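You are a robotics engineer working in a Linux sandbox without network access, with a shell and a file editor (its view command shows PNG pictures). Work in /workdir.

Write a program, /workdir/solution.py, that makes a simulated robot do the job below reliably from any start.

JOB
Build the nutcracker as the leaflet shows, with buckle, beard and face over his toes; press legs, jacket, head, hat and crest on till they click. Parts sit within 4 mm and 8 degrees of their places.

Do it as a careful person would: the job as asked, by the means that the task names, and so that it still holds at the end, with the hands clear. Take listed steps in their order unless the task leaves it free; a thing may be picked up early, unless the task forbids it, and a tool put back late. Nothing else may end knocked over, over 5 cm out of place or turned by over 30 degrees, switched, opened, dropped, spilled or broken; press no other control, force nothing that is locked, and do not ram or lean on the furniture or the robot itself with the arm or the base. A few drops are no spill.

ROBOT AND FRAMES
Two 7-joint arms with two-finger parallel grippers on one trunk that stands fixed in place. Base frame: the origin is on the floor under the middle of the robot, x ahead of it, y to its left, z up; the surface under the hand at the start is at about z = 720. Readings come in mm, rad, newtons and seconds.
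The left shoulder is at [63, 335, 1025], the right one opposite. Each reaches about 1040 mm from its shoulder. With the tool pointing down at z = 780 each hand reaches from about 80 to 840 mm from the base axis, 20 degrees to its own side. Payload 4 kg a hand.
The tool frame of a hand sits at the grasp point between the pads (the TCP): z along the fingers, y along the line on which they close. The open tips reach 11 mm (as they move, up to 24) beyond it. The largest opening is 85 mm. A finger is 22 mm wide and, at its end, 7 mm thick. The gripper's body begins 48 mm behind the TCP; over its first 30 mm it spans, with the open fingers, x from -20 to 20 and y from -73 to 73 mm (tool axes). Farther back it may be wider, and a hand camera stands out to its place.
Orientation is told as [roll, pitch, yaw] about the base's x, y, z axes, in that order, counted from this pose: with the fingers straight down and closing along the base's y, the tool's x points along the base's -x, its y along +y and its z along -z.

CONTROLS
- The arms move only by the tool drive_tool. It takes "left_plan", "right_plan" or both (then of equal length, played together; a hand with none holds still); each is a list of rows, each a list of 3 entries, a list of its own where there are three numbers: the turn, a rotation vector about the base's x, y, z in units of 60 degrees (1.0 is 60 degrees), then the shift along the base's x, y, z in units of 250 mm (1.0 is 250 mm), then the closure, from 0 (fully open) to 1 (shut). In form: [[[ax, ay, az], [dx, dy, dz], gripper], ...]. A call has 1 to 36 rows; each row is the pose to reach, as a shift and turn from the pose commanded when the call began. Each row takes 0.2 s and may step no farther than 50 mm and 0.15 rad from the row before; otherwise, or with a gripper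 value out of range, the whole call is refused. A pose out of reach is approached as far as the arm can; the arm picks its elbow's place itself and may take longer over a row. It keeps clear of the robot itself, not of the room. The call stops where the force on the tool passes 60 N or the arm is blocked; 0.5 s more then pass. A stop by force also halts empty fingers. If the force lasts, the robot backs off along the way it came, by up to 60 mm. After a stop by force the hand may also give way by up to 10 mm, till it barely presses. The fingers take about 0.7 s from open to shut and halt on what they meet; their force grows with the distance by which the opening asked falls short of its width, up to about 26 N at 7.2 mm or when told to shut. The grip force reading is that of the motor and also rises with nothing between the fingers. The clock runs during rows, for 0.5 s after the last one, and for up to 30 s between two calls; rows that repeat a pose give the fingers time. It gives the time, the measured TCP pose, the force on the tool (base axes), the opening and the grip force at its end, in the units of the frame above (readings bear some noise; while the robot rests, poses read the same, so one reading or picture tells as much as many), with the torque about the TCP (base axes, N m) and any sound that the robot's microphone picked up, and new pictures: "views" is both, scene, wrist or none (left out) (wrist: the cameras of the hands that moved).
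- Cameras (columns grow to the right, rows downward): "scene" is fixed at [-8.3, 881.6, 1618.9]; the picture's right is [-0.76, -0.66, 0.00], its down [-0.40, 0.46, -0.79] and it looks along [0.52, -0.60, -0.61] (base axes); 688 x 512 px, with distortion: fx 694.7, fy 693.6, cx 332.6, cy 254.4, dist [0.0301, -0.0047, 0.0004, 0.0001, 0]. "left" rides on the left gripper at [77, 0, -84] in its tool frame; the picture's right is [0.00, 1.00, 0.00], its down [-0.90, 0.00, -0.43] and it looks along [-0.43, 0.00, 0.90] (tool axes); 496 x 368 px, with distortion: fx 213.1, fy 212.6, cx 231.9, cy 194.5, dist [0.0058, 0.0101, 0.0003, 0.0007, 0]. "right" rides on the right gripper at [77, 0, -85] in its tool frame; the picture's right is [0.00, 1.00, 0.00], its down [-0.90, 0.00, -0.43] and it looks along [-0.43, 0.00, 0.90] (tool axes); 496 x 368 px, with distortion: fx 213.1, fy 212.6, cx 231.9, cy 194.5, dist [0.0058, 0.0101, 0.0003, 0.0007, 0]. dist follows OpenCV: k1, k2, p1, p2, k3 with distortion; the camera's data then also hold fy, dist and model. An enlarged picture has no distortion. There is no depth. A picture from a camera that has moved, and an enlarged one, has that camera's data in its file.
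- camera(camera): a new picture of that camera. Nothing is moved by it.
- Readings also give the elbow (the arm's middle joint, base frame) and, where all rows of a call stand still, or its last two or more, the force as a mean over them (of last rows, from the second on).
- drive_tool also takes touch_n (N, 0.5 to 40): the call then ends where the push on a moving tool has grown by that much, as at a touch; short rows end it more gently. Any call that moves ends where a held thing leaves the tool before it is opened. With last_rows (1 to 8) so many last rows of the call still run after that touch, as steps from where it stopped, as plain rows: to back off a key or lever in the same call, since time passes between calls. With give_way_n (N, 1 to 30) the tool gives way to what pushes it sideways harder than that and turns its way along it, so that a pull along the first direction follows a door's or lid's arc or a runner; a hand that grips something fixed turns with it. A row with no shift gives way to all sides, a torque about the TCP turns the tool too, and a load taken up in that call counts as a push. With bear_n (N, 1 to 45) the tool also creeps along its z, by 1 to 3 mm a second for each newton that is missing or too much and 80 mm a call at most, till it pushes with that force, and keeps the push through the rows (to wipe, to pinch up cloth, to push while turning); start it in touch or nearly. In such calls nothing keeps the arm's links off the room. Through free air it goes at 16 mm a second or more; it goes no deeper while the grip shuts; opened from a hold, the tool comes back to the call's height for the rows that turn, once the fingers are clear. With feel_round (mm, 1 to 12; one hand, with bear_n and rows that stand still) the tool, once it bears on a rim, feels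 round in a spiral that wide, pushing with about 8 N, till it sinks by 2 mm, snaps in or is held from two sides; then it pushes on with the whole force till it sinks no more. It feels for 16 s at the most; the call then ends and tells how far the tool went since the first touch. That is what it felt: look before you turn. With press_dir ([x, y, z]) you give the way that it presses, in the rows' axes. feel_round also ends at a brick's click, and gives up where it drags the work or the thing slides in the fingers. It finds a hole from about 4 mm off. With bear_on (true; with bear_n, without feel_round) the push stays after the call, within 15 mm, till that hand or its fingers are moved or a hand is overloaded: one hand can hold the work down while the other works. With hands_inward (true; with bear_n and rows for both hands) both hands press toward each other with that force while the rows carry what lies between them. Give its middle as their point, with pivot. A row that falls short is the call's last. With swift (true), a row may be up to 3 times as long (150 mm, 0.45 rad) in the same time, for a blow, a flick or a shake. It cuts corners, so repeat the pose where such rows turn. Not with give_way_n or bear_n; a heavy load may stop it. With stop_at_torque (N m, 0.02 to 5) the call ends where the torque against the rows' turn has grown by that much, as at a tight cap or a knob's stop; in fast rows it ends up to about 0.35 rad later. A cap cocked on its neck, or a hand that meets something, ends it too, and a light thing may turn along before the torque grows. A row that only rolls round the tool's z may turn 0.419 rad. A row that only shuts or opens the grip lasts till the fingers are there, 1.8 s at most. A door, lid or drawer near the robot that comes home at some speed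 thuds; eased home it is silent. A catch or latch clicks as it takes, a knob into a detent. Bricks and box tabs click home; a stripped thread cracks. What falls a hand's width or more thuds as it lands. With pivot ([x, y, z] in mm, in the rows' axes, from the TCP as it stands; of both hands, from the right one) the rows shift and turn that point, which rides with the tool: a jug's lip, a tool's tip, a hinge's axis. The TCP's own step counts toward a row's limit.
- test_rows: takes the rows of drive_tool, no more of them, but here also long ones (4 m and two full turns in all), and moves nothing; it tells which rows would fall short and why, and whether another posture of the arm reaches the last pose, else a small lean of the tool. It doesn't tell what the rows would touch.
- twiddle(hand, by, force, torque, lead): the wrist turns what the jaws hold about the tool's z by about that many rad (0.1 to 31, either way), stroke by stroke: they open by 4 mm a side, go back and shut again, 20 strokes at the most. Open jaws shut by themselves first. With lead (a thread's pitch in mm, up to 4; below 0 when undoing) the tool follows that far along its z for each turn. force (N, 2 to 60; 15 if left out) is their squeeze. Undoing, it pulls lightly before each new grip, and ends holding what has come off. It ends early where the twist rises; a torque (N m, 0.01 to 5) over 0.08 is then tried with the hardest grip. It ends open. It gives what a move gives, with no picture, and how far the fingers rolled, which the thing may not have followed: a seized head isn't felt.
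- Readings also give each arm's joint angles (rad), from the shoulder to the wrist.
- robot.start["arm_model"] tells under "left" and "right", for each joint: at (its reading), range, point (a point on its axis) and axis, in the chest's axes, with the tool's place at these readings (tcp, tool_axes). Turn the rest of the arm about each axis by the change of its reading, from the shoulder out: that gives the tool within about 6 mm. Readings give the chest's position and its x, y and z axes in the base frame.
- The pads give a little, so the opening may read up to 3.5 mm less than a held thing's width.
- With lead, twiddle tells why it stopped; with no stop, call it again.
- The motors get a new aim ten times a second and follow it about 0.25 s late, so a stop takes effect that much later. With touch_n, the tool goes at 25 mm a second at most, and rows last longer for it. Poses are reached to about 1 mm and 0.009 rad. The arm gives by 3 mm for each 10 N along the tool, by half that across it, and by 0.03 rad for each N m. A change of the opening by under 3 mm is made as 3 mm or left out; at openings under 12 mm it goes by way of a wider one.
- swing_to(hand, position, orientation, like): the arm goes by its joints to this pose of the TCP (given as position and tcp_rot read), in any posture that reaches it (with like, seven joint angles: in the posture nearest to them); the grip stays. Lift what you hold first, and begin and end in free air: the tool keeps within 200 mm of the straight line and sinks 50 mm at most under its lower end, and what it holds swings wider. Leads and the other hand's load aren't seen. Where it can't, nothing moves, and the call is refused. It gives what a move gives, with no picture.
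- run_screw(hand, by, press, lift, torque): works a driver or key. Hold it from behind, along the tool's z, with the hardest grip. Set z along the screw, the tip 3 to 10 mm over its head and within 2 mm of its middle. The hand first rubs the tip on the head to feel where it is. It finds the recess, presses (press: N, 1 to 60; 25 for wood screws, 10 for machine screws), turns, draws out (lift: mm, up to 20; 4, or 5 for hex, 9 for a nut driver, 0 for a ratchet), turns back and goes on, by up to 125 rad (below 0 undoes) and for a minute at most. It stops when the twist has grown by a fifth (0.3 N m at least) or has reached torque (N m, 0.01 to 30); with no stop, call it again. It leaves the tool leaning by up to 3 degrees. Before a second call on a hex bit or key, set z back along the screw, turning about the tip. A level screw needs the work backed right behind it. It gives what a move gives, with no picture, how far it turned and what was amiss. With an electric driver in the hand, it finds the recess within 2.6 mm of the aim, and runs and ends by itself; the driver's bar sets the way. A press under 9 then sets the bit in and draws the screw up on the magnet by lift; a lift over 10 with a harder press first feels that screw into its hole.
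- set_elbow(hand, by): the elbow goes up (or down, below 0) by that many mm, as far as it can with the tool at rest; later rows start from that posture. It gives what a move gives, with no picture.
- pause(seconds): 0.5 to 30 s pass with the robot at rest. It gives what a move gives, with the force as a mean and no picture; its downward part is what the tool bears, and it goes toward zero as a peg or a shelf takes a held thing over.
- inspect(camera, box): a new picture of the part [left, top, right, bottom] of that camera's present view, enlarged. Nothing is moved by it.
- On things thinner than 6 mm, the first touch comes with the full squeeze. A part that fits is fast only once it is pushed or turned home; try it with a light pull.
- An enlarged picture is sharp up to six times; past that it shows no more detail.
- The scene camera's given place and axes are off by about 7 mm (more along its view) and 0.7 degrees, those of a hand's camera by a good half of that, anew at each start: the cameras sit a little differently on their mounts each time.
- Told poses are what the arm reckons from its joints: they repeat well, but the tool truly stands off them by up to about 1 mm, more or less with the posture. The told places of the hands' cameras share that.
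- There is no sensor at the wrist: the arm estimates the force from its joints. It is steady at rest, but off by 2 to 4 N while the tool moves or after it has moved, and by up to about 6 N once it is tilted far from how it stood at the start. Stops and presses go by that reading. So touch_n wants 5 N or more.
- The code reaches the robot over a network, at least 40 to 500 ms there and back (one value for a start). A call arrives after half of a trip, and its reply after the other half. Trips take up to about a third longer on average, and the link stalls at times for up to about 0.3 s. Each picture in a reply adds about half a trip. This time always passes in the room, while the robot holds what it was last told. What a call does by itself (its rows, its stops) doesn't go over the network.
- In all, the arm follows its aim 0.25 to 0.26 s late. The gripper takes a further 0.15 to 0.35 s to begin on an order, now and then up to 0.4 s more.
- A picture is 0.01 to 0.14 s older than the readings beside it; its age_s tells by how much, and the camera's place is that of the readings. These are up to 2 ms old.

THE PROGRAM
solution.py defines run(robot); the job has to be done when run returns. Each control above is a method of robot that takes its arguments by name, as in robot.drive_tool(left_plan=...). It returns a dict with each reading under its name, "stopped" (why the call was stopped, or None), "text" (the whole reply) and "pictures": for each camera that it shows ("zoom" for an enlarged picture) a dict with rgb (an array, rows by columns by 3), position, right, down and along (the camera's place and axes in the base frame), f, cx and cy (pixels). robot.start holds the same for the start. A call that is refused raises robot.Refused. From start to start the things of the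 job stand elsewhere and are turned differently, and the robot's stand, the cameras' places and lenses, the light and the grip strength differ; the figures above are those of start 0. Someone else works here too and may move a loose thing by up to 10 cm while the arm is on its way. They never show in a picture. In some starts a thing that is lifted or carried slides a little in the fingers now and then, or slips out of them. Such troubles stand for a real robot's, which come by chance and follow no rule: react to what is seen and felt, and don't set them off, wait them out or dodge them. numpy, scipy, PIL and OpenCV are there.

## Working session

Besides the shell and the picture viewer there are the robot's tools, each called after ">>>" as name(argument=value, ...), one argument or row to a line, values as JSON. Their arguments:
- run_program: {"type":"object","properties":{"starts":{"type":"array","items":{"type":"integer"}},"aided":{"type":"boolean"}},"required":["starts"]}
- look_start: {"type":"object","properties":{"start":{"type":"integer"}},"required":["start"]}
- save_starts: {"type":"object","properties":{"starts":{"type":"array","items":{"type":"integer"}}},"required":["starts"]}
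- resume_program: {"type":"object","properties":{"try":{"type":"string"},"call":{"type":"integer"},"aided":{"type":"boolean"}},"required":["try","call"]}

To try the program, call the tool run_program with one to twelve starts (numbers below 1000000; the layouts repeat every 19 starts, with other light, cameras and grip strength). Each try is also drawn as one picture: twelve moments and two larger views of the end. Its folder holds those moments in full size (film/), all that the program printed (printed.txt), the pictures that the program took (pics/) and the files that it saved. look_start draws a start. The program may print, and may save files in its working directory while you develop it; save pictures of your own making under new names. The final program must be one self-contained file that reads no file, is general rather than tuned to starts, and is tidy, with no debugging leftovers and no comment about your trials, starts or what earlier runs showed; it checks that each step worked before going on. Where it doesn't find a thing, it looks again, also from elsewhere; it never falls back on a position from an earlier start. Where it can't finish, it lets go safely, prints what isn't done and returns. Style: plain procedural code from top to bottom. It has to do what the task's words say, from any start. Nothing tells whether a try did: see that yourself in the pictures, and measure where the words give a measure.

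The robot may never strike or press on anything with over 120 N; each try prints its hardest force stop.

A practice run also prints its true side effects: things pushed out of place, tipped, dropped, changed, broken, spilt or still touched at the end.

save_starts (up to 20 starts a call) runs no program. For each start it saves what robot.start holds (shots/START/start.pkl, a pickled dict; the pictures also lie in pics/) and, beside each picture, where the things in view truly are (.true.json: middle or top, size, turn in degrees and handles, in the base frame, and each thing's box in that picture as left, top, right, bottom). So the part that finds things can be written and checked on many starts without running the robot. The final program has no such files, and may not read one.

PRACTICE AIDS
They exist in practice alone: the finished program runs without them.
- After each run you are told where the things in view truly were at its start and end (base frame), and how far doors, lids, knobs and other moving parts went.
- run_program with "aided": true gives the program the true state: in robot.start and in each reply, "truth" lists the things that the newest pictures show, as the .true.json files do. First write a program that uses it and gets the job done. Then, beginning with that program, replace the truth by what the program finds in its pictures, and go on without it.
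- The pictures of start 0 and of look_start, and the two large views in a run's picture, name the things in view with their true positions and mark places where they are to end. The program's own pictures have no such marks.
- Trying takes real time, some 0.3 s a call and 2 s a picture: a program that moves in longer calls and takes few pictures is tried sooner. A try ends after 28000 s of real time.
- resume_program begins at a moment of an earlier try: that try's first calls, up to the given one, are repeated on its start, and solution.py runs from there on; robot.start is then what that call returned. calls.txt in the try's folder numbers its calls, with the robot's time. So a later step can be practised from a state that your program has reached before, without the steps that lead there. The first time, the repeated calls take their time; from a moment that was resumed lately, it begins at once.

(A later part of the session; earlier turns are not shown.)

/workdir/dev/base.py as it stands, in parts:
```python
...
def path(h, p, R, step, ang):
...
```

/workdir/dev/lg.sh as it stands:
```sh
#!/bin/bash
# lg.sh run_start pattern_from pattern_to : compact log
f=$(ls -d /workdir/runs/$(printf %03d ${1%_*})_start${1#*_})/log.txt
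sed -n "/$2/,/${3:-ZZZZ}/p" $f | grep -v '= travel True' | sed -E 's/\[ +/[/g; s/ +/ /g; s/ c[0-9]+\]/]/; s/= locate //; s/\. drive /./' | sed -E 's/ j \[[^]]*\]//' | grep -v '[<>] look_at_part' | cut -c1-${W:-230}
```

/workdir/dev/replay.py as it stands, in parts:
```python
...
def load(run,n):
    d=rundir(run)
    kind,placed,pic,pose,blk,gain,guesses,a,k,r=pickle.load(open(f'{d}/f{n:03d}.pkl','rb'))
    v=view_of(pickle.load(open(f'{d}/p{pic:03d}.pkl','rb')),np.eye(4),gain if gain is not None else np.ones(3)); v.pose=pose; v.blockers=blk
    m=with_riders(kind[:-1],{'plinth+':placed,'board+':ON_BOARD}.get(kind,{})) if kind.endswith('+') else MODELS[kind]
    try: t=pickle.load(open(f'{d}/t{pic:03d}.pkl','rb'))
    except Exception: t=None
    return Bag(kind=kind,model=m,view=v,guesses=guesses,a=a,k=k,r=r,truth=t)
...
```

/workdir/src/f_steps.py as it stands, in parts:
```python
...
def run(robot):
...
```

View /workdir/runs/054_start428/film.png

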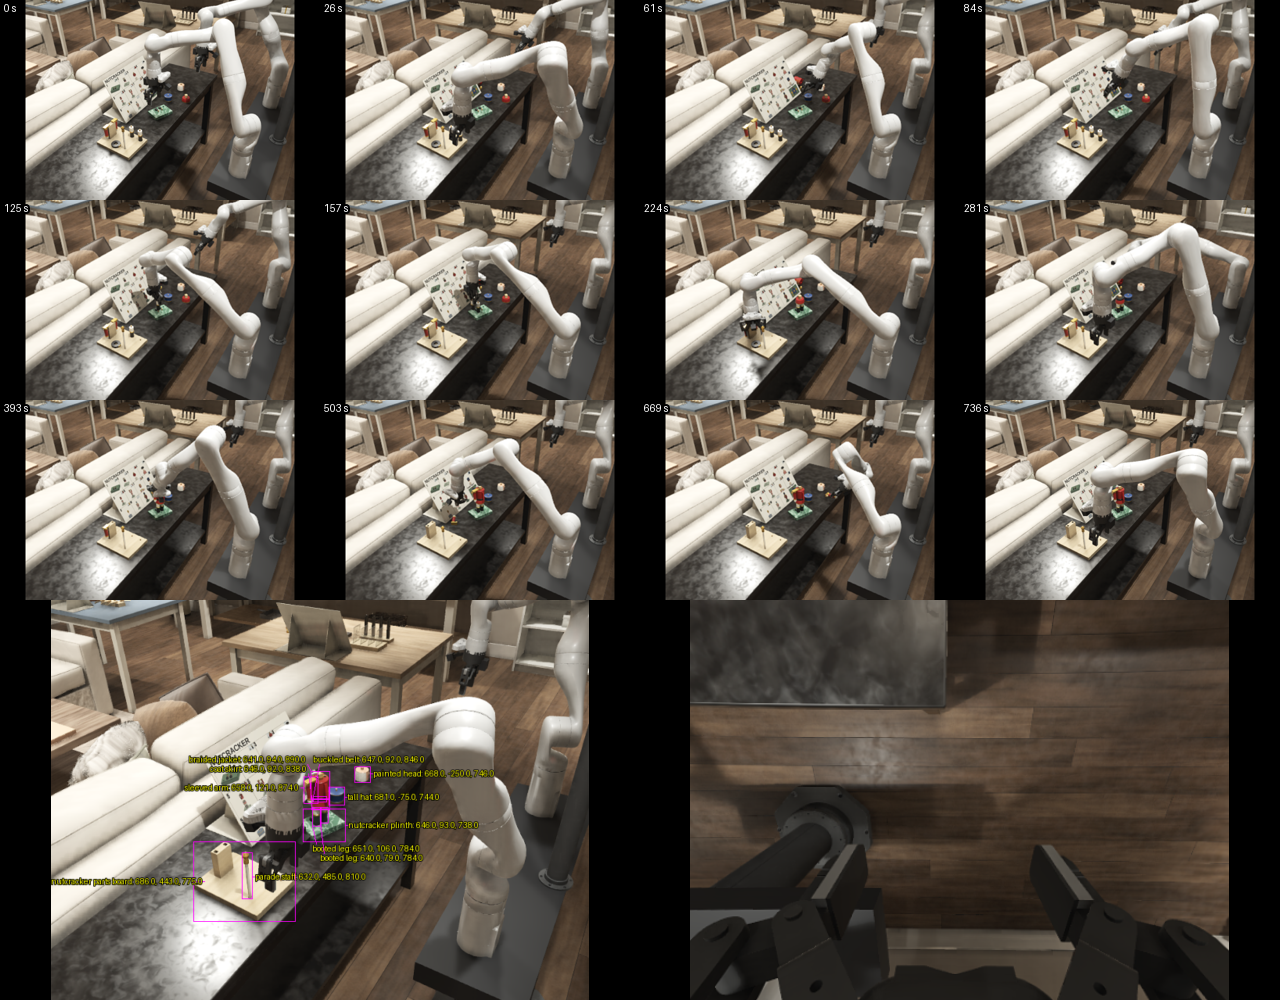

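```bash
cd /workdir && cat > dev/t_slips.py <<'EOF'
import glob,re,sys
for log in sorted(sum((glob.glob(f'/workdir/runs/{p}/log.txt') for p in sys.argv[1:]),[])):
    L=open(log).read().split('\n'); run=log.split('/')[-2]
    for i,l in enumerate(L):
        if 'slipped out' not in l: continue
        j=i
        while 'look_at_load True' not in L[j] and '> take' not in L[j]: j-=1
        k=i
        while '> take' not in L[k]: k-=1
        pl=re.search(r'w(\S+) lean(\S+) tilt (\d+)',L[k-1])
        lf=[x for x in L[k:i] if 'look_at_load' in x]
        t0=int(re.search(r' t(\d+)',lf[0]).group(1)) if lf else -1
        d=[x for x in L[k:i] if re.search(r'\. drive',x)]
        g=next((x for x in d[::-1] if 'no longer' in x or 'left the' in x or 'leaves' in x),None)
        x=g or next((x for x in d if re.search(r'gap [0-3]\.',x)),d[-1])
        m=re.search(r't(\d+).*drive . (\d+) (\{.*?\})? *(\[.*?\]) F.*gap (\S+)',x)
        row=re.search(r'stopped in row (\d+)',x)
        print(run[:3],run[9:],l.split(' slipped')[0][4:],'w',pl and pl.group(1),'tilt',pl and pl.group(3),'hold',re.search(r'hold (\[.*?\])',L[j]).group(1) if 'hold' in L[j] else '-','dt',int(m.group(1))-t0,'row',row and row.group(1),'/',m.group(2),m.group(4),m.group(5), 'bear' if 'bear' in x else '')
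EOF
python3 dev/t_slips.py '03[4-8]*' '048*' '052*' '054*'; grep -h -o '"stopped in row [^]]*' runs/054_start428/log.txt | grep -v 'changed by as much' | head -3
```

```text
034 114 head w 47.9 tilt 12 hold [ -5.6  -0.8 -36.1] dt 0 row 7 / 16 [ 663.1 -147.2  838.7] 15.3 
034 115 jacket w 58.0 tilt 26 hold [  0.4  29.1 -35.5] dt 6 row 4 / 17 [ 819.1 -241.6  819.2] 27.6 
034 115 staff w 8.8 tilt 12 hold [ 93.1   0.1 -45.7] dt 59 row 2 / 2 [691.   77.7 832.3] 0.0 bear
034 116 hat w 56.1 tilt 12 hold [ -6.3   0.9 -33.5] dt 0 row 8 / 16 [ 700.3 -186.8  948. ] 0.0 
034 118 jacket w 65.6 tilt 6 hold [ 60.5  -0.8 -13.3] dt 0 row 4 / 26 [600.7 -97.9 836.8] 0.0 
034 118 jacket w 55.9 tilt 38 hold [-29.2  -0.9 -42.8] dt 0 row 21 / 21 [636.5 -32.9 894.5] 30.5 
035 115 arm 1 w 21.8 tilt 2 hold [-15.3   0.9 -18.7] dt 0 row 23 / 23 [665.3 262.9 950.8] 0.0 
035 115 arm 1 w 21.1 tilt 50 hold [-10.5  -0.7 -34. ] dt 0 row 5 / 22 [ 648.8 -170.1  826.4] 0.0 
036 204 head w 47.9 tilt 25 hold [-12.6   0.  -33.3] dt 3 row 14 / 22 [ 643.5 -244.7  888.6] 18.0 
036 205 leg 2 w 25.1 tilt 5 hold [  5.3  -0.1 -66.8] dt 0 row 6 / 8 [652.   70.3 848.3] 0.0 
036 208 crest w 18.9 tilt 1 hold [-18.3  -0.2 -20.3] dt 0 row 11 / 23 [645.2   2.4 948.5] 0.0 
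036 209 crest w 18.9 tilt 2 hold - dt -2 row 6 / 6 [ 586.  -215.6  777.6] 0.0 
038 300 belt w 51.9 tilt 0 hold [ -0.5  -1.  -23.9] dt 7 row None / 1 [646.2 152.7 905.1] 0.0 
038 300 jacket w 66.9 tilt 18 hold [-52.6   1.7 -23.5] dt 9 row None / 1 [594.2  -0.9 951. ] 0.0 
038 301 leg 1 w 25.1 tilt 12 hold [ 12.2   0.5 -66. ] dt 4 row None / 1 [582.2 196.2 848.8] 0.0 
038 301 belt w 51.9 tilt 0 hold [ -0.1   0.7 -24.9] dt 11 row None / 1 [662.6 241.8 919.7] 0.0 
038 301 arm 2 w 21.8 tilt 22 hold [-15.4   0.  -14.8] dt 3 row None / 1 [783.9 459.6 952.2] 0.0 
038 301 head w 47.9 tilt 12 hold [  5.9  -0.3 -35.7] dt 4 row None / 1 [627.6 -65.4 915.9] 0.0 
038 302 leg 1 w 25.1 tilt 12 hold [ 11.7   0.7 -65.7] dt 2 row None / 1 [568.9 350.1 879.5] 0.0 
038 302 leg 2 w 25.1 tilt 0 hold [  0.   -0.8 -66.9] dt 13 row None / 1 [565.7 107.6 881.8] 0.0 
038 303 leg 1 w 25.1 tilt 12 hold [ 11.1   0.7 -66.5] dt 8 row None / 1 [638.7 164.8 830.6] 0.0 
038 303 leg 2 w 25.1 tilt 5 hold [  5.1  -0.3 -66.2] dt 4 row None / 1 [626.1 242.2 889.6] 0.0 
038 303 skirt w 18.0 tilt 0 hold [  0.3   0.6 -56.1] dt 5 row None / 1 [607.4  50.3 895.1] 0.0 
038 303 skirt w 18.0 tilt 0 hold [ -0.2   0.9 -57.1] dt 0 row 5 / 19 [603.9  52.9 896.1] 0.0 
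038 304 jacket w 67.3 tilt 38 hold [-41.3   1.6 -43. ] dt 10 row None / 1 [ 627.3 -283.9  813.2] 0.0 
038 304 arm 1 w 21.8 tilt 3 hold [-15.3   0.3 -19.6] dt 5 row None / 1 [649.8 251.1 936.7] 0.0 
038 305 leg 1 w 25.1 tilt 12 hold [ 12.   -0.3 -65.9] dt 6 row None / 1 [620.2 194.  849.5] 0.0 
038 305 jacket w 58.0 tilt 26 hold [  0.   28.2 -35.1] dt 10 row None / 1 [ 643.3 -168.8  848. ] 0.0 
038 305 arm 1 w 21.8 tilt 2 hold [-15.7  -0.9 -15.9] dt 4 row None / 1 [692.1 386.8 914.1] 0.0 
038 305 head w 48.0 tilt 38 hold [-18.6  -1.2 -30.4] dt 9 row None / 1 [625.3  -0.7 968.6] 0.0 
038 306 skirt w 18.0 tilt 0 hold [ -0.1  -0.4 -55.6] dt 6 row None / 1 [606.6 -44.3 905.1] 0.0 
038 306 skirt w 18.0 tilt 12 hold [-12.2  -0.6 -71.1] dt 35 row 2 / 2 [645.1 -29.4 899.3] 0.0 
038 307 leg 2 w 25.1 tilt 0 hold [  0.5   0.2 -67. ] dt 3 row None / 1 [668.3  89.8 849.1] 0.0 
048 407 leg 1 w 25.1 tilt 12 hold [ 12.6  -0.4 -66. ] dt 3 row 6 / 8 [625.7 135.2 847. ] 0.0 
052 415 belt w 51.9 tilt 0 hold [ -0.4  -0.2 -23.8] dt 0 row 11 / 24 [728.1 370.5 892. ] 7.6 
052 416 skirt w 18.0 tilt 12 hold [  9.    0.2 -59. ] dt 0 row 11 / 14 [598.9  89.7 904. ] 0.0 
052 417 jacket w 67.2 tilt 24 hold [-47.9   0.8 -32.8] dt 0 row 14 / 21 [630.5 -43.9 863.5] 0.0 
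052 419 crest w 18.9 tilt 2 hold [ 18.    0.1 -20.5] dt 0 row 4 / 18 [ 746.8 -173.   812.7] 0.0 
054 427 skirt w 18.0 tilt 12 hold [  8.3  -0.5 -57.8] dt 0 row 5 / 15 [ 715.8 -254.9  859.7] 0.0 
054 427 skirt w 18.0 tilt 25 hold [-16.5  -0.3 -56.4] dt 0 row 5 / 18 [ 701.7 -195.7  884.2] 0.0 
054 427 jacket w 67.3 tilt 37 hold [-42.8   2.2 -43.5] dt 5 row 8 / 29 [ 673.1 -288.6  830. ] 12.9 
054 427 jacket w 55.9 tilt 25 hold [-20.6  -0.  -48.4] dt 0 row 15 / 21 [ 687.7 -175.   877.6] 0.3 
054 428 arm 2 w 21.8 tilt 22 hold [-13.9  -0.3 -14.1] dt 0 row 15 / 23 [ 670.7  269.4 1010.1] 0.0 
054 428 arm 2 w 19.9 tilt 21 hold [ 31.9   7.5 -26.4] dt 0 row 5 / 31 [689.9 242.3 894.8] 0.0 
054 428 arm 2 w 19.6 tilt 15 hold [ 38.1  -7.6 -24.1] dt 0 row 35 / 35 [ 579.  -157.2  792.6] 0.0 
054 431 skirt w 18.0 tilt 12 hold [  8.8  -0.  -58.2] dt 0 row 5 / 11 [ 690.8 -112.9  883.1] 0.0 
054 431 jacket w 55.9 tilt 25 hold [-20.    0.3 -48.9] dt 0 row 5 / 22 [671.  -93.8 850.6] 0.0 
054 431 crest w 18.9 tilt 2 hold [ 17.8   0.2 -22.1] dt 17 row None / 8 [ 659.2   48.7 1011.4] 0.0 bear
054 433 head w 47.9 tilt 12 hold [ -5.5   0.5 -36.4] dt 6 row 8 / 18 [ 685.6 -264.4  828.5] 20.6 
054 434 jacket w 67.3 tilt 37 hold [-42.4   1.7 -41.9] dt 5 row 17 / 19 [ 708.3 -245.2  823.1] 0.0 
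054 439 head w 47.9 tilt 12 hold [  6.2   0.  -34.8] dt 0 row 22 / 22 [ 608.7 -152.7  964.1] 31.2 
```

```bash
cd /workdir && W=230 dev/lg.sh 54_439 'fit_part head' | grep -v ' f[0-9]* p' | head -24; echo; W=200 dev/lg.sh 54_427 'fit_part jacket' 'fit_part arm 1'| grep -E 'slipped|plan|stopped in row.*(held|left the|no longer)|find|heard' | head -30; python3 - <<'EOF'
import pickle,glob
last=None
for f in sorted(glob.glob('/workdir/runs/054_start427/t*.pkl')):
    for t in pickle.load(open(f,'rb')):
        if 'crest' in t['name']:
            c=[round(x) for x in t['centre']]
            if c!=last: print(f[-8:],c); last=c
EOF
```

```text
[256 t442] > fit_part head
[256 t442] = plan head right w47.9 lean0 tilt 12 at [606.6 -341.9 755.9] goal 0 end [649. -30.8 917. ][0. 0. 140.1]
[256 t442] > take head
[256 t442] > park left
[258 t442] .l 11 [429.3 599.6 999.9] F [-0.4 -0.9 -1.2] gap 35.5 
[260 t450] .r 9 [613.2 -329.6 819.7] F [-0.6 -0.2 1.8] gap 61.9 
[262 t455] .r 16 {'touch_n': 10} [606.8 -342.8 755.7] F [-1. 0. 1.1] gap 61.9 
[264 t461] .r 1 [606.6 -342.8 756.1] F [-1.3 -0.3 0.6] gap 47.5 
[265 t465] .r 6 [606.6 -342.8 784.2] F [0.1 -0.3 0.1] gap 47.5 
[266 t467] = look_at_load True hold [6.2 0. -34.8][10.3 5.9 -119.8]
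[266 t467] = plan head right w47.5 lean0 tilt 12 at [648.8 -31.8 952.4] goal 0 end [649. -30.8 917. ][0. 0. 140.1]
[266 t467] > put_on right head False
[268 t467] .r 22 [608.7 -152.7 964.1] F [-0.2 0.1 0.2] gap 31.2 ['heard: thud', 'stopped in row 22 (right hand): the held thing left the tool; the commanded pose is now the measured one']
[268 t475] = travel False right
[268 t475] = plan head right w47.5 lean0 tilt 12 at [648.8 -31.8 952.4] goal 0 end [649. -30.8 917. ][0. 0. 140.1]
[268 t475] > put_on right head False
[270 t475] .r 11 [642.9 -66.5 988.6] F [-1.7 -0.4 0.1] gap 0.0 
[270 t478] > holds_steady right
[270 t478] = look_at_load False hold [6.2 0. -34.8][10.3 5.9 -119.8]
[270 t478] < holds_steady False
[270 t478] > lose right
The head slipped out of the right hand.
[271 t478] .r 7 [640.7 -79.7 1052.2] F [-1.5 -2. -0.5] gap 0.0 
[271 t480] > look_on_figure right head

[234 t355] = plan jacket right w67.3 lean0 tilt 37 at [689.4 -380.5 754.3] goal None end [645. -50. 720.6][0. 0. -90.]
[242 t378] = plan jacket right w66.9 lean0 tilt 49 at [645.2 -55. 781.4] goal None end [645. -50. 720.6][0. 0. -90.]
[246 t383] .r 29 [673.1 -288.6 830. ] F [-1.4 -0.7 -0.5] gap 12.9 ['stopped in row 8 (right hand): the held thing left the tool; the commanded pose is now the measured one']
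[246 t386] = plan jacket right w66.9 lean0 tilt 49 at [717.6 -354.4 781.4] goal None end [720. -350. 720.6][0. 0. -120.]
The jacket slipped out of the right hand.
[255 t404] > find jacket
[256 t404] < find True
[256 t404] = plan jacket right w66.8 lean0 tilt 38 at [685. -329.6 757.2] goal None end [720. -350. 720.6][0. 0. -120.]
[266 t424] = plan jacket right w66.4 lean0 tilt 50 at [714.9 -358. 783. ] goal None end [720. -350. 720.6][0. 0. -120.]
[268 t424] .r 26 [715.8 -357. 810.6] F [-0.8 -1.2 -1.3] gap 14.0 ['stopped in row 26 (right hand): the held thing left the tool; the commanded pose is now the measured one']
[268 t432] = plan jacket right w66.4 lean0 tilt 50 at [764.9 -283. 783. ] goal None end [770. -275. 720.6][0. 0. -120.]
[278 t448] = plan jacket right w55.9 lean0 tilt 25 at [714.5 -348.3 772.3] goal 0 end [646.7 75.7 851.6][0. 0. 4.2]
[288 t476] = plan jacket right w55.7 lean0 tilt 25 at [647.1 73.8 904.2] goal 0 end [646.7 75.7 851.6][0. 0. 4.2]
[290 t476] .r 21 [687.7 -175. 877.6] F [-1.3 0. 0.2] gap 0.3 ['stopped in row 15 (right hand): the held thing left the tool; the commanded pose is now the measured one']
The jacket slipped out of the right hand.
[296 t491] > find jacket
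[297 t491] < find True
[297 t491] = plan jacket right w65.7 lean0 tilt 40 at [627.9 -172.4 757.2] goal 0 end [646.7 75.7 851.6][0. 0. 4.2]
[305 t515] = plan jacket right w65.5 lean0 tilt 50 at [640.1 75.9 918.9] goal 0 end [646.7 75.7 851.6][0. 0. 4.2]
[317 t534] .r 8 {'bear_n': 22} [639.2 76.1 918.7] F [-4.8 -4.6 20.9] gap 65.5 ['heard: snap']
t001.pkl [643, -240, 729]
t047.pkl [334, -469, 9]
```

```bash
cd /workdir && cat > dev/t_falls.py <<'EOF'
import glob,re,sys,pickle,os,numpy as np
WORD = dict(leg='leg', skirt='skirt', belt='belt', jacket='jacket', arm='arm', head='head', hat='tall hat', crest='crest', staff='staff')
rows=[]
for log in sorted(sum((glob.glob(f'/workdir/runs/{p}/log.txt') for p in sys.argv[1:]),[])):
    L=open(log).read().split('\n'); run=log.split('/')[-2]; d=os.path.dirname(log)
    for i,l in enumerate(L):
        if 'slipped out' not in l: continue
        kind=l.split()[1]
        k=i
        while '> take' not in L[k]: k-=1
        ds=[x for x in L[k:i] if re.search(r'\. drive',x)]
        n=next((n for n,x in enumerate(ds) if 'left the' in x),None)
        real=n is not None
        if n is None: n=next((n for n,x in enumerate(ds) if re.search(r'gap [0-3]\.',x) and n>2),len(ds)-1)
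        pos=np.array(re.search(r'(\[[^\]]*\]) F',ds[n]).group(1)[1:-1].split(),float)
        pics=[int(m.group(1)) for x in L[i:] if (m:=re.search(r'locate f\d+ p(\d+)',x))]
        last=max([0]+[int(m.group(1)) for x in L[:i] if (m:=re.search(r'locate f\d+ p(\d+)',x))])
        end=None
        for p in range(last+1,last+25):
            try: T=pickle.load(open(f'{d}/t{p:03d}.pkl','rb'))
            except Exception: break
            ts=[t for t in T if t['name'].endswith(WORD[kind]) and (t['centre'][2]<775 and (kind not in('leg','arm') or t['tilt']>10) )]
            if ts: end=np.array(ts[0]['centre']); tilt=ts[0]['tilt']; break
        if end is None: print(run,kind,pos,'?'); continue
        rows.append((pos[2]-720,kind,np.hypot(*(end-pos)[:2]),end[2]<600,run[:3]+'_'+run[9:],real,pos,end,tilt))
for r in sorted(rows,key=lambda r:(r[1],r[0])): print(f'{r[1]:6s} h{r[0]:4.0f} d{r[2]:4.0f}','FLOOR' if r[3] else '     ',r[4],'real' if r[5] else '    ',r[6][:2].round(),(r[7]-r[6])[:2].round(),r[8])
EOF
python3 dev/t_falls.py '02*' '03[0-8]*' '048*' '052*' '054*'
```

```text
038_start301 leg [582.2 196.2 848.8] ?
038_start303 leg [638.7 164.8 830.6] ?
038_start303 leg [626.1 242.2 889.6] ?
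038_start305 leg [620.2 194.  849.5] ?
038_start306 skirt [645.1 -29.4 899.3] ?
054_start431 crest [ 659.2   48.7 1011.4] ?
arm    h  73 d  44       054_428 real [ 579. -157.] [-43.  11.] 89
arm    h 106 d  93       035_115 real [ 649. -170.] [22. 90.] 74
arm    h 175 d  67       054_428 real [690. 242.] [ -5. -67.] 110
arm    h 194 d  63       038_305      [692. 387.] [-20.  59.] 89
arm    h 217 d  91       038_304      [650. 251.] [ 48. -77.] 89
arm    h 231 d  52       035_115 real [665. 263.] [ 51. -13.] 89
arm    h 232 d  85       038_301      [784. 460.] [42. 73.] 104
arm    h 250 d  57       030_8 real [687. 467.] [-40. -40.] 89
arm    h 290 d 109       054_428 real [671. 269.] [ 79. -74.] 89
arm    h 308 d  50       020_10 real [622. 267.] [ 40. -29.] 89
belt   h 172 d  36       052_415 real [728. 370.] [-34. -12.] 180
belt   h 185 d  11       038_300      [646. 153.] [ 7. -9.] 0
belt   h 200 d 102       038_301      [663. 242.] [76. 67.] 0
crest  h  58 d  18       036_209 real [ 586. -216.] [16.  9.] 88
crest  h  93 d  48       052_419 real [ 747. -173.] [40. 26.] 88
crest  h 209 d 130       031_14 real [ 698. -159.] [-130.   -2.] 88
crest  h 228 d  80       036_208 real [645.   2.] [80. -7.] 0
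hat    h 228 d  72       034_116 real [ 700. -187.] [-10. -71.] 0
head   h 108 d  77       054_433 real [ 686. -264.] [-53. -57.] 90
head   h 119 d 123       034_114 real [ 663. -147.] [  58. -109.] 0
head   h 169 d  99       036_204 real [ 644. -245.] [44. 89.] 90
head   h 196 d  19       038_301      [628. -65.] [ 2. 18.] 0
head   h 244 d 782 FLOOR 054_439 real [ 609. -153.] [-469.  626.] 90
head   h 249 d 120       038_305      [625.  -1.] [99. 69.] 90
jacket h  93 d   8       038_304      [ 627. -284.] [ 8. -1.] 86
jacket h  99 d  43       034_115 real [ 819. -242.] [35. 25.] 140
jacket h 101 d  56       031_12 real [ 733. -341.] [ 11. -55.] 86
jacket h 103 d  53       054_434 real [ 708. -245.] [ 51. -16.] 0
jacket h 110 d  38       054_427 real [ 673. -289.] [ 29. -25.] 86
jacket h 117 d  43       034_118 real [601. -98.] [-36. -24.] 0
jacket h 128 d 104       038_305      [ 643. -169.] [ 85. -60.] 86
jacket h 131 d  61       054_431 real [671. -94.] [-41.  46.] 86
jacket h 144 d  37       052_417 real [630. -44.] [ 30. -20.] 0
jacket h 158 d  45       054_427 real [ 688. -175.] [-41. -19.] 86
jacket h 174 d  66       034_118 real [636. -33.] [40. 52.] 0
jacket h 231 d 803 FLOOR 038_300      [594.  -1.] [-668. -446.] 0
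leg    h 127 d 115       048_407 real [626. 135.] [ 26. 112.] 88
leg    h 128 d  30       036_205 real [652.  70.] [13. 27.] 66
leg    h 129 d  66       038_307      [668.  90.] [ 57. -33.] 88
leg    h 160 d 367 FLOOR 038_302      [569. 350.] [-346. -123.] 88
leg    h 162 d 363 FLOOR 038_302      [566. 108.] [-343.  119.] 88
skirt  h 108 d  69       030_8 real [ 811. -233.] [68. 11.] 0
skirt  h 140 d  11       054_427 real [ 716. -255.] [ -5. -10.] 0
skirt  h 163 d  69       054_431 real [ 691. -113.] [ 33. -60.] 0
skirt  h 164 d  61       054_427 real [ 702. -196.] [-33. -51.] 0
skirt  h 175 d   3       038_303      [607.  50.] [-1. -2.] 0
skirt  h 176 d  26       038_303 real [604.  53.] [  3. -26.] 106
skirt  h 184 d  40       052_416 real [599.  90.] [-30. -27.] 0
skirt  h 185 d   9       038_306      [607. -44.] [ 4. -8.] 0
staff  h 112 d 121       034_115 real [691.  78.] [ 26. 118.] 88
```

```bash
cd /workdir && cat dev/flow_all.sh; ls dev; wc -l dev/t_flow.py 2>/dev/null; cat dev/t_flow.py | head -120
```

```text
#!/bin/bash
cd /workdir; export OMP_NUM_THREADS=1
python3 dev/t_flow.py 0 2 4 6 8 10 12 14 16 18 "$@" > /tmp/pl1.txt 2>&1 & python3 dev/t_flow.py 1 3 5 7 9 11 13 15 17 "$@" > /tmp/pl2.txt 2>&1; wait; cat /tmp/pl1.txt /tmp/pl2.txt | sort -n
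an.py
base.py
dims.py
ed.py
errs.py
fit1.py
fit2.pkl
fit2.py
flow_all.sh
geo.py
hk.sh
hook_drop.py
lay.py
leaflets.json
lg.sh
moved.py
pk.py
qs.py
replay.py
resume_hook.py
sheet.py
slips.py
t.py
t_arm.py
t_board.py
t_face.py
t_face2.py
t_fall.py
t_falls.py
t_fig.py
t_fig2.py
t_flow.py
t_foot.py
t_hand.py
t_head.py
t_ins.py
t_jit.py
t_leads.py
t_leaf2.py
t_leaflet.py
t_lean.py
t_plan.py
t_slips.py
t_spin.py
t_state.py
t_tip.py
truth.py
unwrap.py
wrap.py
74 dev/t_flow.py
"""Runs the real step logic on a kinematic stand-in (no pictures, no physics)."""
import sys,time,pickle,warnings; warnings.simplefilter("ignore"); sys.path.insert(0,'/workdir'); sys.path.insert(0,'/workdir/dev')
import main as M
from main import *
from t_plan import world
np.set_printoptions(precision=0,suppress=True,linewidth=200)
LOG=[]; ST=Bag(width=0,far=0)
class Fake:
    class Refused(Exception): pass
    def __init__(s): s.r=dict(JOB.reply,stopped=None,text=''); s.tw={h:None for h in HANDS}
    def put(s,h,T):
        tw=posture(HANDS[h],T).twist; s.tw[h]=tw if s.tw[h] is None else s.tw[h]+wrap(tw-s.tw[h])
        s.r[h+'_position']=T[:3,3].tolist(); s.r[h+'_tcp_rot']=Rot.from_matrix((T@DOWN)[:3,:3]).as_euler('xyz').tolist()
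        s.r[h+'_joint angles']=[0,.5,0,1.5,0,1,HANDS[h].side*s.tw[h]]
    def drive_tool(s,**k):
        h='left' if 'left_plan' in k else 'right'; T0=tool(HANDS[h]); s.r=dict(s.r,text='')
        last=T0
        for a,d,g in k[h+'_plan']:
            T=frame(spin(np.array(a)*np.radians(60))@T0[:3,:3],T0[:3,3]+np.array(d)*250); s.put(h,T); ST.far+=apart(T,last)[0]; last=T
        s.r[h+'_finger_gap']=ST.width if g==1 else 85*(1-g)
        if 'bear_n' in k: s.r['text']='snap'
        return s.r
    def test_rows(s,**k): return dict(text='every row is in reach')
    def pause(s,**k): return s.r
    def swing_to(s,hand,position,orientation,like): s.tw[hand]=None; s.put(hand,frame(Rot.from_euler('xyz',orientation).as_matrix(),position)@DOWN); LOG.append('swing'); return s.r
M.look_at_part=lambda hand,name,*a:True
M.find_tip=lambda *a:None
M.look_at_load=lambda hand,*a:True
M.measure_figure=lambda hand,place,c:JOB.poses['plinth']@place
def _sits(hand,name,wanted):
    JOB.poses[name]=wanted
    if kind_of(name)=='arm' or PUSH:
        ok=M.stand_to_see(hand,name,wanted,[(0.4, 1, 0.7), (0.4, -1, 0.7), (1, 0, 0.7)] if kind_of(name)=='arm' else [(0.7, -1, 0.9), (-0.7, -1, 0.9)])
        LOG.append('see%.0f'%np.degrees(np.arcsin(unit(apply(tool(hand),hand.mount[:3,3])-apply(wanted,model_of(name).middle))[2])) if ok else 'NOSEE')
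    if PUSH and name!='belt': LOG.append('push' if M.push_down(name,10) else 'NOPUSH')
    return Bag(pose=wanted,high=0,right=True)
M.look_at_place=_sits
PUSH='-p' in sys.argv
_plan,_travel=M.plan,M.travel
def plan(name,goals,holder=None):
    m=_plan(name,goals,holder)
    if m and not holder:
        ST.width=m.width; LOG.append(f"{m.hand.name[0]}{m.width:.0f}/{np.degrees(np.arccos(-(m.start@m.grip)[2,2].clip(-1,1))):.0f}"+(f'L{m.lean}' if m.lean else '')+('h' if m.goal is None else ''))
    return m
def travel(hand,goal,*a,**k):
    r=_travel(hand,goal,*a,**k)
    if not r:
        LOG.append('X'+sys._getframe(1).f_code.co_name)
        if DEBUG: pickle.dump((vars(JOB)|dict(robot=None),HANDS,hand.name,goal),open('/tmp/fail.pkl','wb')); raise SystemExit(' '.join(LOG))
    return r
M.plan,M.travel=plan,travel
DEBUG='-d' in sys.argv
def sim(s,only):
    world(s); rng=np.random.default_rng(int(time.time()))
    if '-j' in sys.argv:
        for name in list(JOB.poses): T=JOB.poses[name]; JOB.poses[name]=shift(*rng.normal(0,1.5,2),rng.normal(0,0.5))@about(T[:3,3],turn('z',rng.normal(0,0.5 if name in('leaflet','board') else 1.5)))@T
    JOB.robot=Fake(); LOG.clear(); t0=time.time(); ST.far=0
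    for h in HANDS.values(): JOB.robot.put(h.name,shift(575,300*h.side,1025)@turn('y',-28)@turn('z',180)@DOWN)
    JOB.reply=JOB.robot.r
    try:
        for name in STEPS:
            if only and kind_of(name) not in only:
                JOB.placed[name]=STEPS[name][0][name.endswith('2')]; JOB.poses[name]=JOB.poses['plinth']@JOB.placed[name]; continue
            LOG.append('|'+name[:3]); M.fit_part(name)
        for h in HANDS.values(): M.park(h)
    except GiveUp as e: LOG.append('GIVEUP '+str(e))
    out=[]
    for x in LOG:
        if out and out[-1].rstrip('+')==x: out[-1]+='+'
        else: out.append(x)
    print(s,' '.join(out)[:620],f'({time.time()-t0:.0f}s {ST.far/1000:.0f}m)',flush=True)
if __name__=='__main__':
    only=[a for a in sys.argv[1:] if a.isalpha()]
    for s in [int(a) for a in sys.argv[1:] if a.isdigit()] or range(19): sim(s,only)
```

```bash
cd /workdir && wc -l src/*.py main.py && ls dev && grep -n '^def \|^class ' src/c_arm.py src/e_plan.py src/f_steps.py | cut -c1-150
```

```text
   211 src/a_shapes.py
   234 src/b_vision.py
   384 src/c_arm.py
   514 src/d_look.py
   208 src/e_plan.py
   450 src/f_steps.py
  2001 main.py
  4002 total
an.py
base.py
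dims.py
ed.py
errs.py
fit1.py
fit2.pkl
fit2.py
flow_all.sh
geo.py
hk.sh
hook_drop.py
lay.py
leaflets.json
lg.sh
moved.py
pk.py
qs.py
replay.py
resume_hook.py
sheet.py
slips.py
t.py
t_arm.py
t_board.py
t_face.py
t_face2.py
t_fall.py
t_falls.py
t_fig.py
t_fig2.py
t_flow.py
t_foot.py
t_hand.py
t_head.py
t_ins.py
t_jit.py
t_leads.py
t_leaf2.py
t_leaflet.py
t_lean.py
t_plan.py
t_slips.py
t_spin.py
t_state.py
t_tip.py
truth.py
unwrap.py
wrap.py
src/c_arm.py:11:class GiveUp(Exception):
src/c_arm.py:15:def begin(robot):
src/c_arm.py:26:def kind_of(name):
src/c_arm.py:30:def model_of(name):
src/c_arm.py:34:def reading(hand, what):
src/c_arm.py:38:def tool(hand):
src/c_arm.py:42:def riders_of(name):
src/c_arm.py:50:def set_pose(name, pose):
src/c_arm.py:59:def tip(gap):
src/c_arm.py:64:def hand_boxes(gap):
src/c_arm.py:76:def load_boxes(name):
src/c_arm.py:81:def box_distance(poses, boxes, points, mirror=True):
src/c_arm.py:96:def above_table(poses, boxes):
src/c_arm.py:104:def solids_besides(name):
src/c_arm.py:108:def obstacles(without=None):
src/c_arm.py:121:def posture(hand, poses):
src/c_arm.py:140:def in_reach(arm):
src/c_arm.py:144:def wrap(angle):
src/c_arm.py:148:def effort(hand, poses):
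src/c_arm.py:161:def near_edge(poses):
src/c_arm.py:166:def clearance(hand, poses, gap, cloud, loaded=False):
src/c_arm.py:183:def between(start, end, turns=0, step=20, angle=0.12):
src/c_arm.py:197:def rows_of(hand, start, poses):
src/c_arm.py:208:def drive(hand, poses, **options):
src/c_arm.py:221:def slide(hand, pose, step=20, **options):
src/c_arm.py:226:def settle(hand, pose, point=np.zeros(3)):
src/c_arm.py:237:def ease_off(hand):
src/c_arm.py:246:def touch_down(hand, pose):
src/c_arm.py:253:def press(hand, force, rows, **options):
src/c_arm.py:258:def fingers(hand, opening):
src/c_arm.py:264:def reachable(hand, poses):
src/c_arm.py:273:def ways_out(hand, pose, room, margin, wanted):
src/c_arm.py:302:def routes(hand, goal):
src/c_arm.py:337:def along(stops, step, angle, turns=0):
src/c_arm.py:343:def travel(hand, goal, then=()):
src/c_arm.py:358:def park_pose(hand):
src/c_arm.py:362:def tangled(hand):
src/c_arm.py:368:def park(hand):
src/c_arm.py:381:def within_reach(hand, pose):
src/e_plan.py:5:def grip_lines(point, widest, headings=(0,), dislike=0.0, slant=0, lean=0):
src/e_plan.py:14:def round_from(least):
src/e_plan.py:41:def opening_for(width):
src/e_plan.py:45:def pinch(points):
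src/e_plan.py:57:def blindness(kind, eye):
src/e_plan.py:66:def grips_of(kind):
src/e_plan.py:83:def roll_of(pose):
src/e_plan.py:88:def turned_copies(name, pose):
src/e_plan.py:95:def table_top():
src/e_plan.py:101:def free_spots(name, cloud):
src/e_plan.py:115:def halts(name, cloud, resting):
src/e_plan.py:127:def tightness(hand, pose, width, cloud, rise=25):
src/e_plan.py:137:def plan(name, goals, holder=None):
src/e_plan.py:183:def cheapest_chain(cost, dislikes, goals, starts, moves):
src/f_steps.py:22:def hover(name):
src/f_steps.py:27:def free_places(name):
src/f_steps.py:31:def backed_off(hand, pose, rise=0):
src/f_steps.py:37:def draw_back(hand):
src/f_steps.py:45:def let_go(hand, rest):
src/f_steps.py:52:def find_again(hand, name, left_at):
src/f_steps.py:61:def lose(hand):
src/f_steps.py:77:def take(name, move):
src/f_steps.py:108:def lift(hand, name, grip, lean):
src/f_steps.py:117:def holds_steady(hand):
src/f_steps.py:130:def lower(hand, rest):
src/f_steps.py:137:def put_aside(hand):
src/f_steps.py:152:def start_over(hand):
src/f_steps.py:165:def set_down(hand, rest):
src/f_steps.py:175:def lookout(hand, above, carriers):
src/f_steps.py:197:def measure_figure(hand, place, carriers):
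src/f_steps.py:211:def find_tip(hand, top):
src/f_steps.py:224:def work_in(hand, name, seat, grope):
src/f_steps.py:260:def put_on(hand, name, place, grope):
src/f_steps.py:292:def put_finger(name, spot, tilts, stroke=np.zeros(3), beside=False):
src/f_steps.py:311:def lift_finger(hand):
src/f_steps.py:315:def nudges(name):
src/f_steps.py:333:def nudge_clear(name):
src/f_steps.py:350:def push_down(name, force):
src/f_steps.py:360:def make_sure(hand, name, place):
src/f_steps.py:375:def fit_part(name):
src/f_steps.py:420:def get_bearings():
src/f_steps.py:427:def look_over():
src/f_steps.py:434:def run(robot):
```

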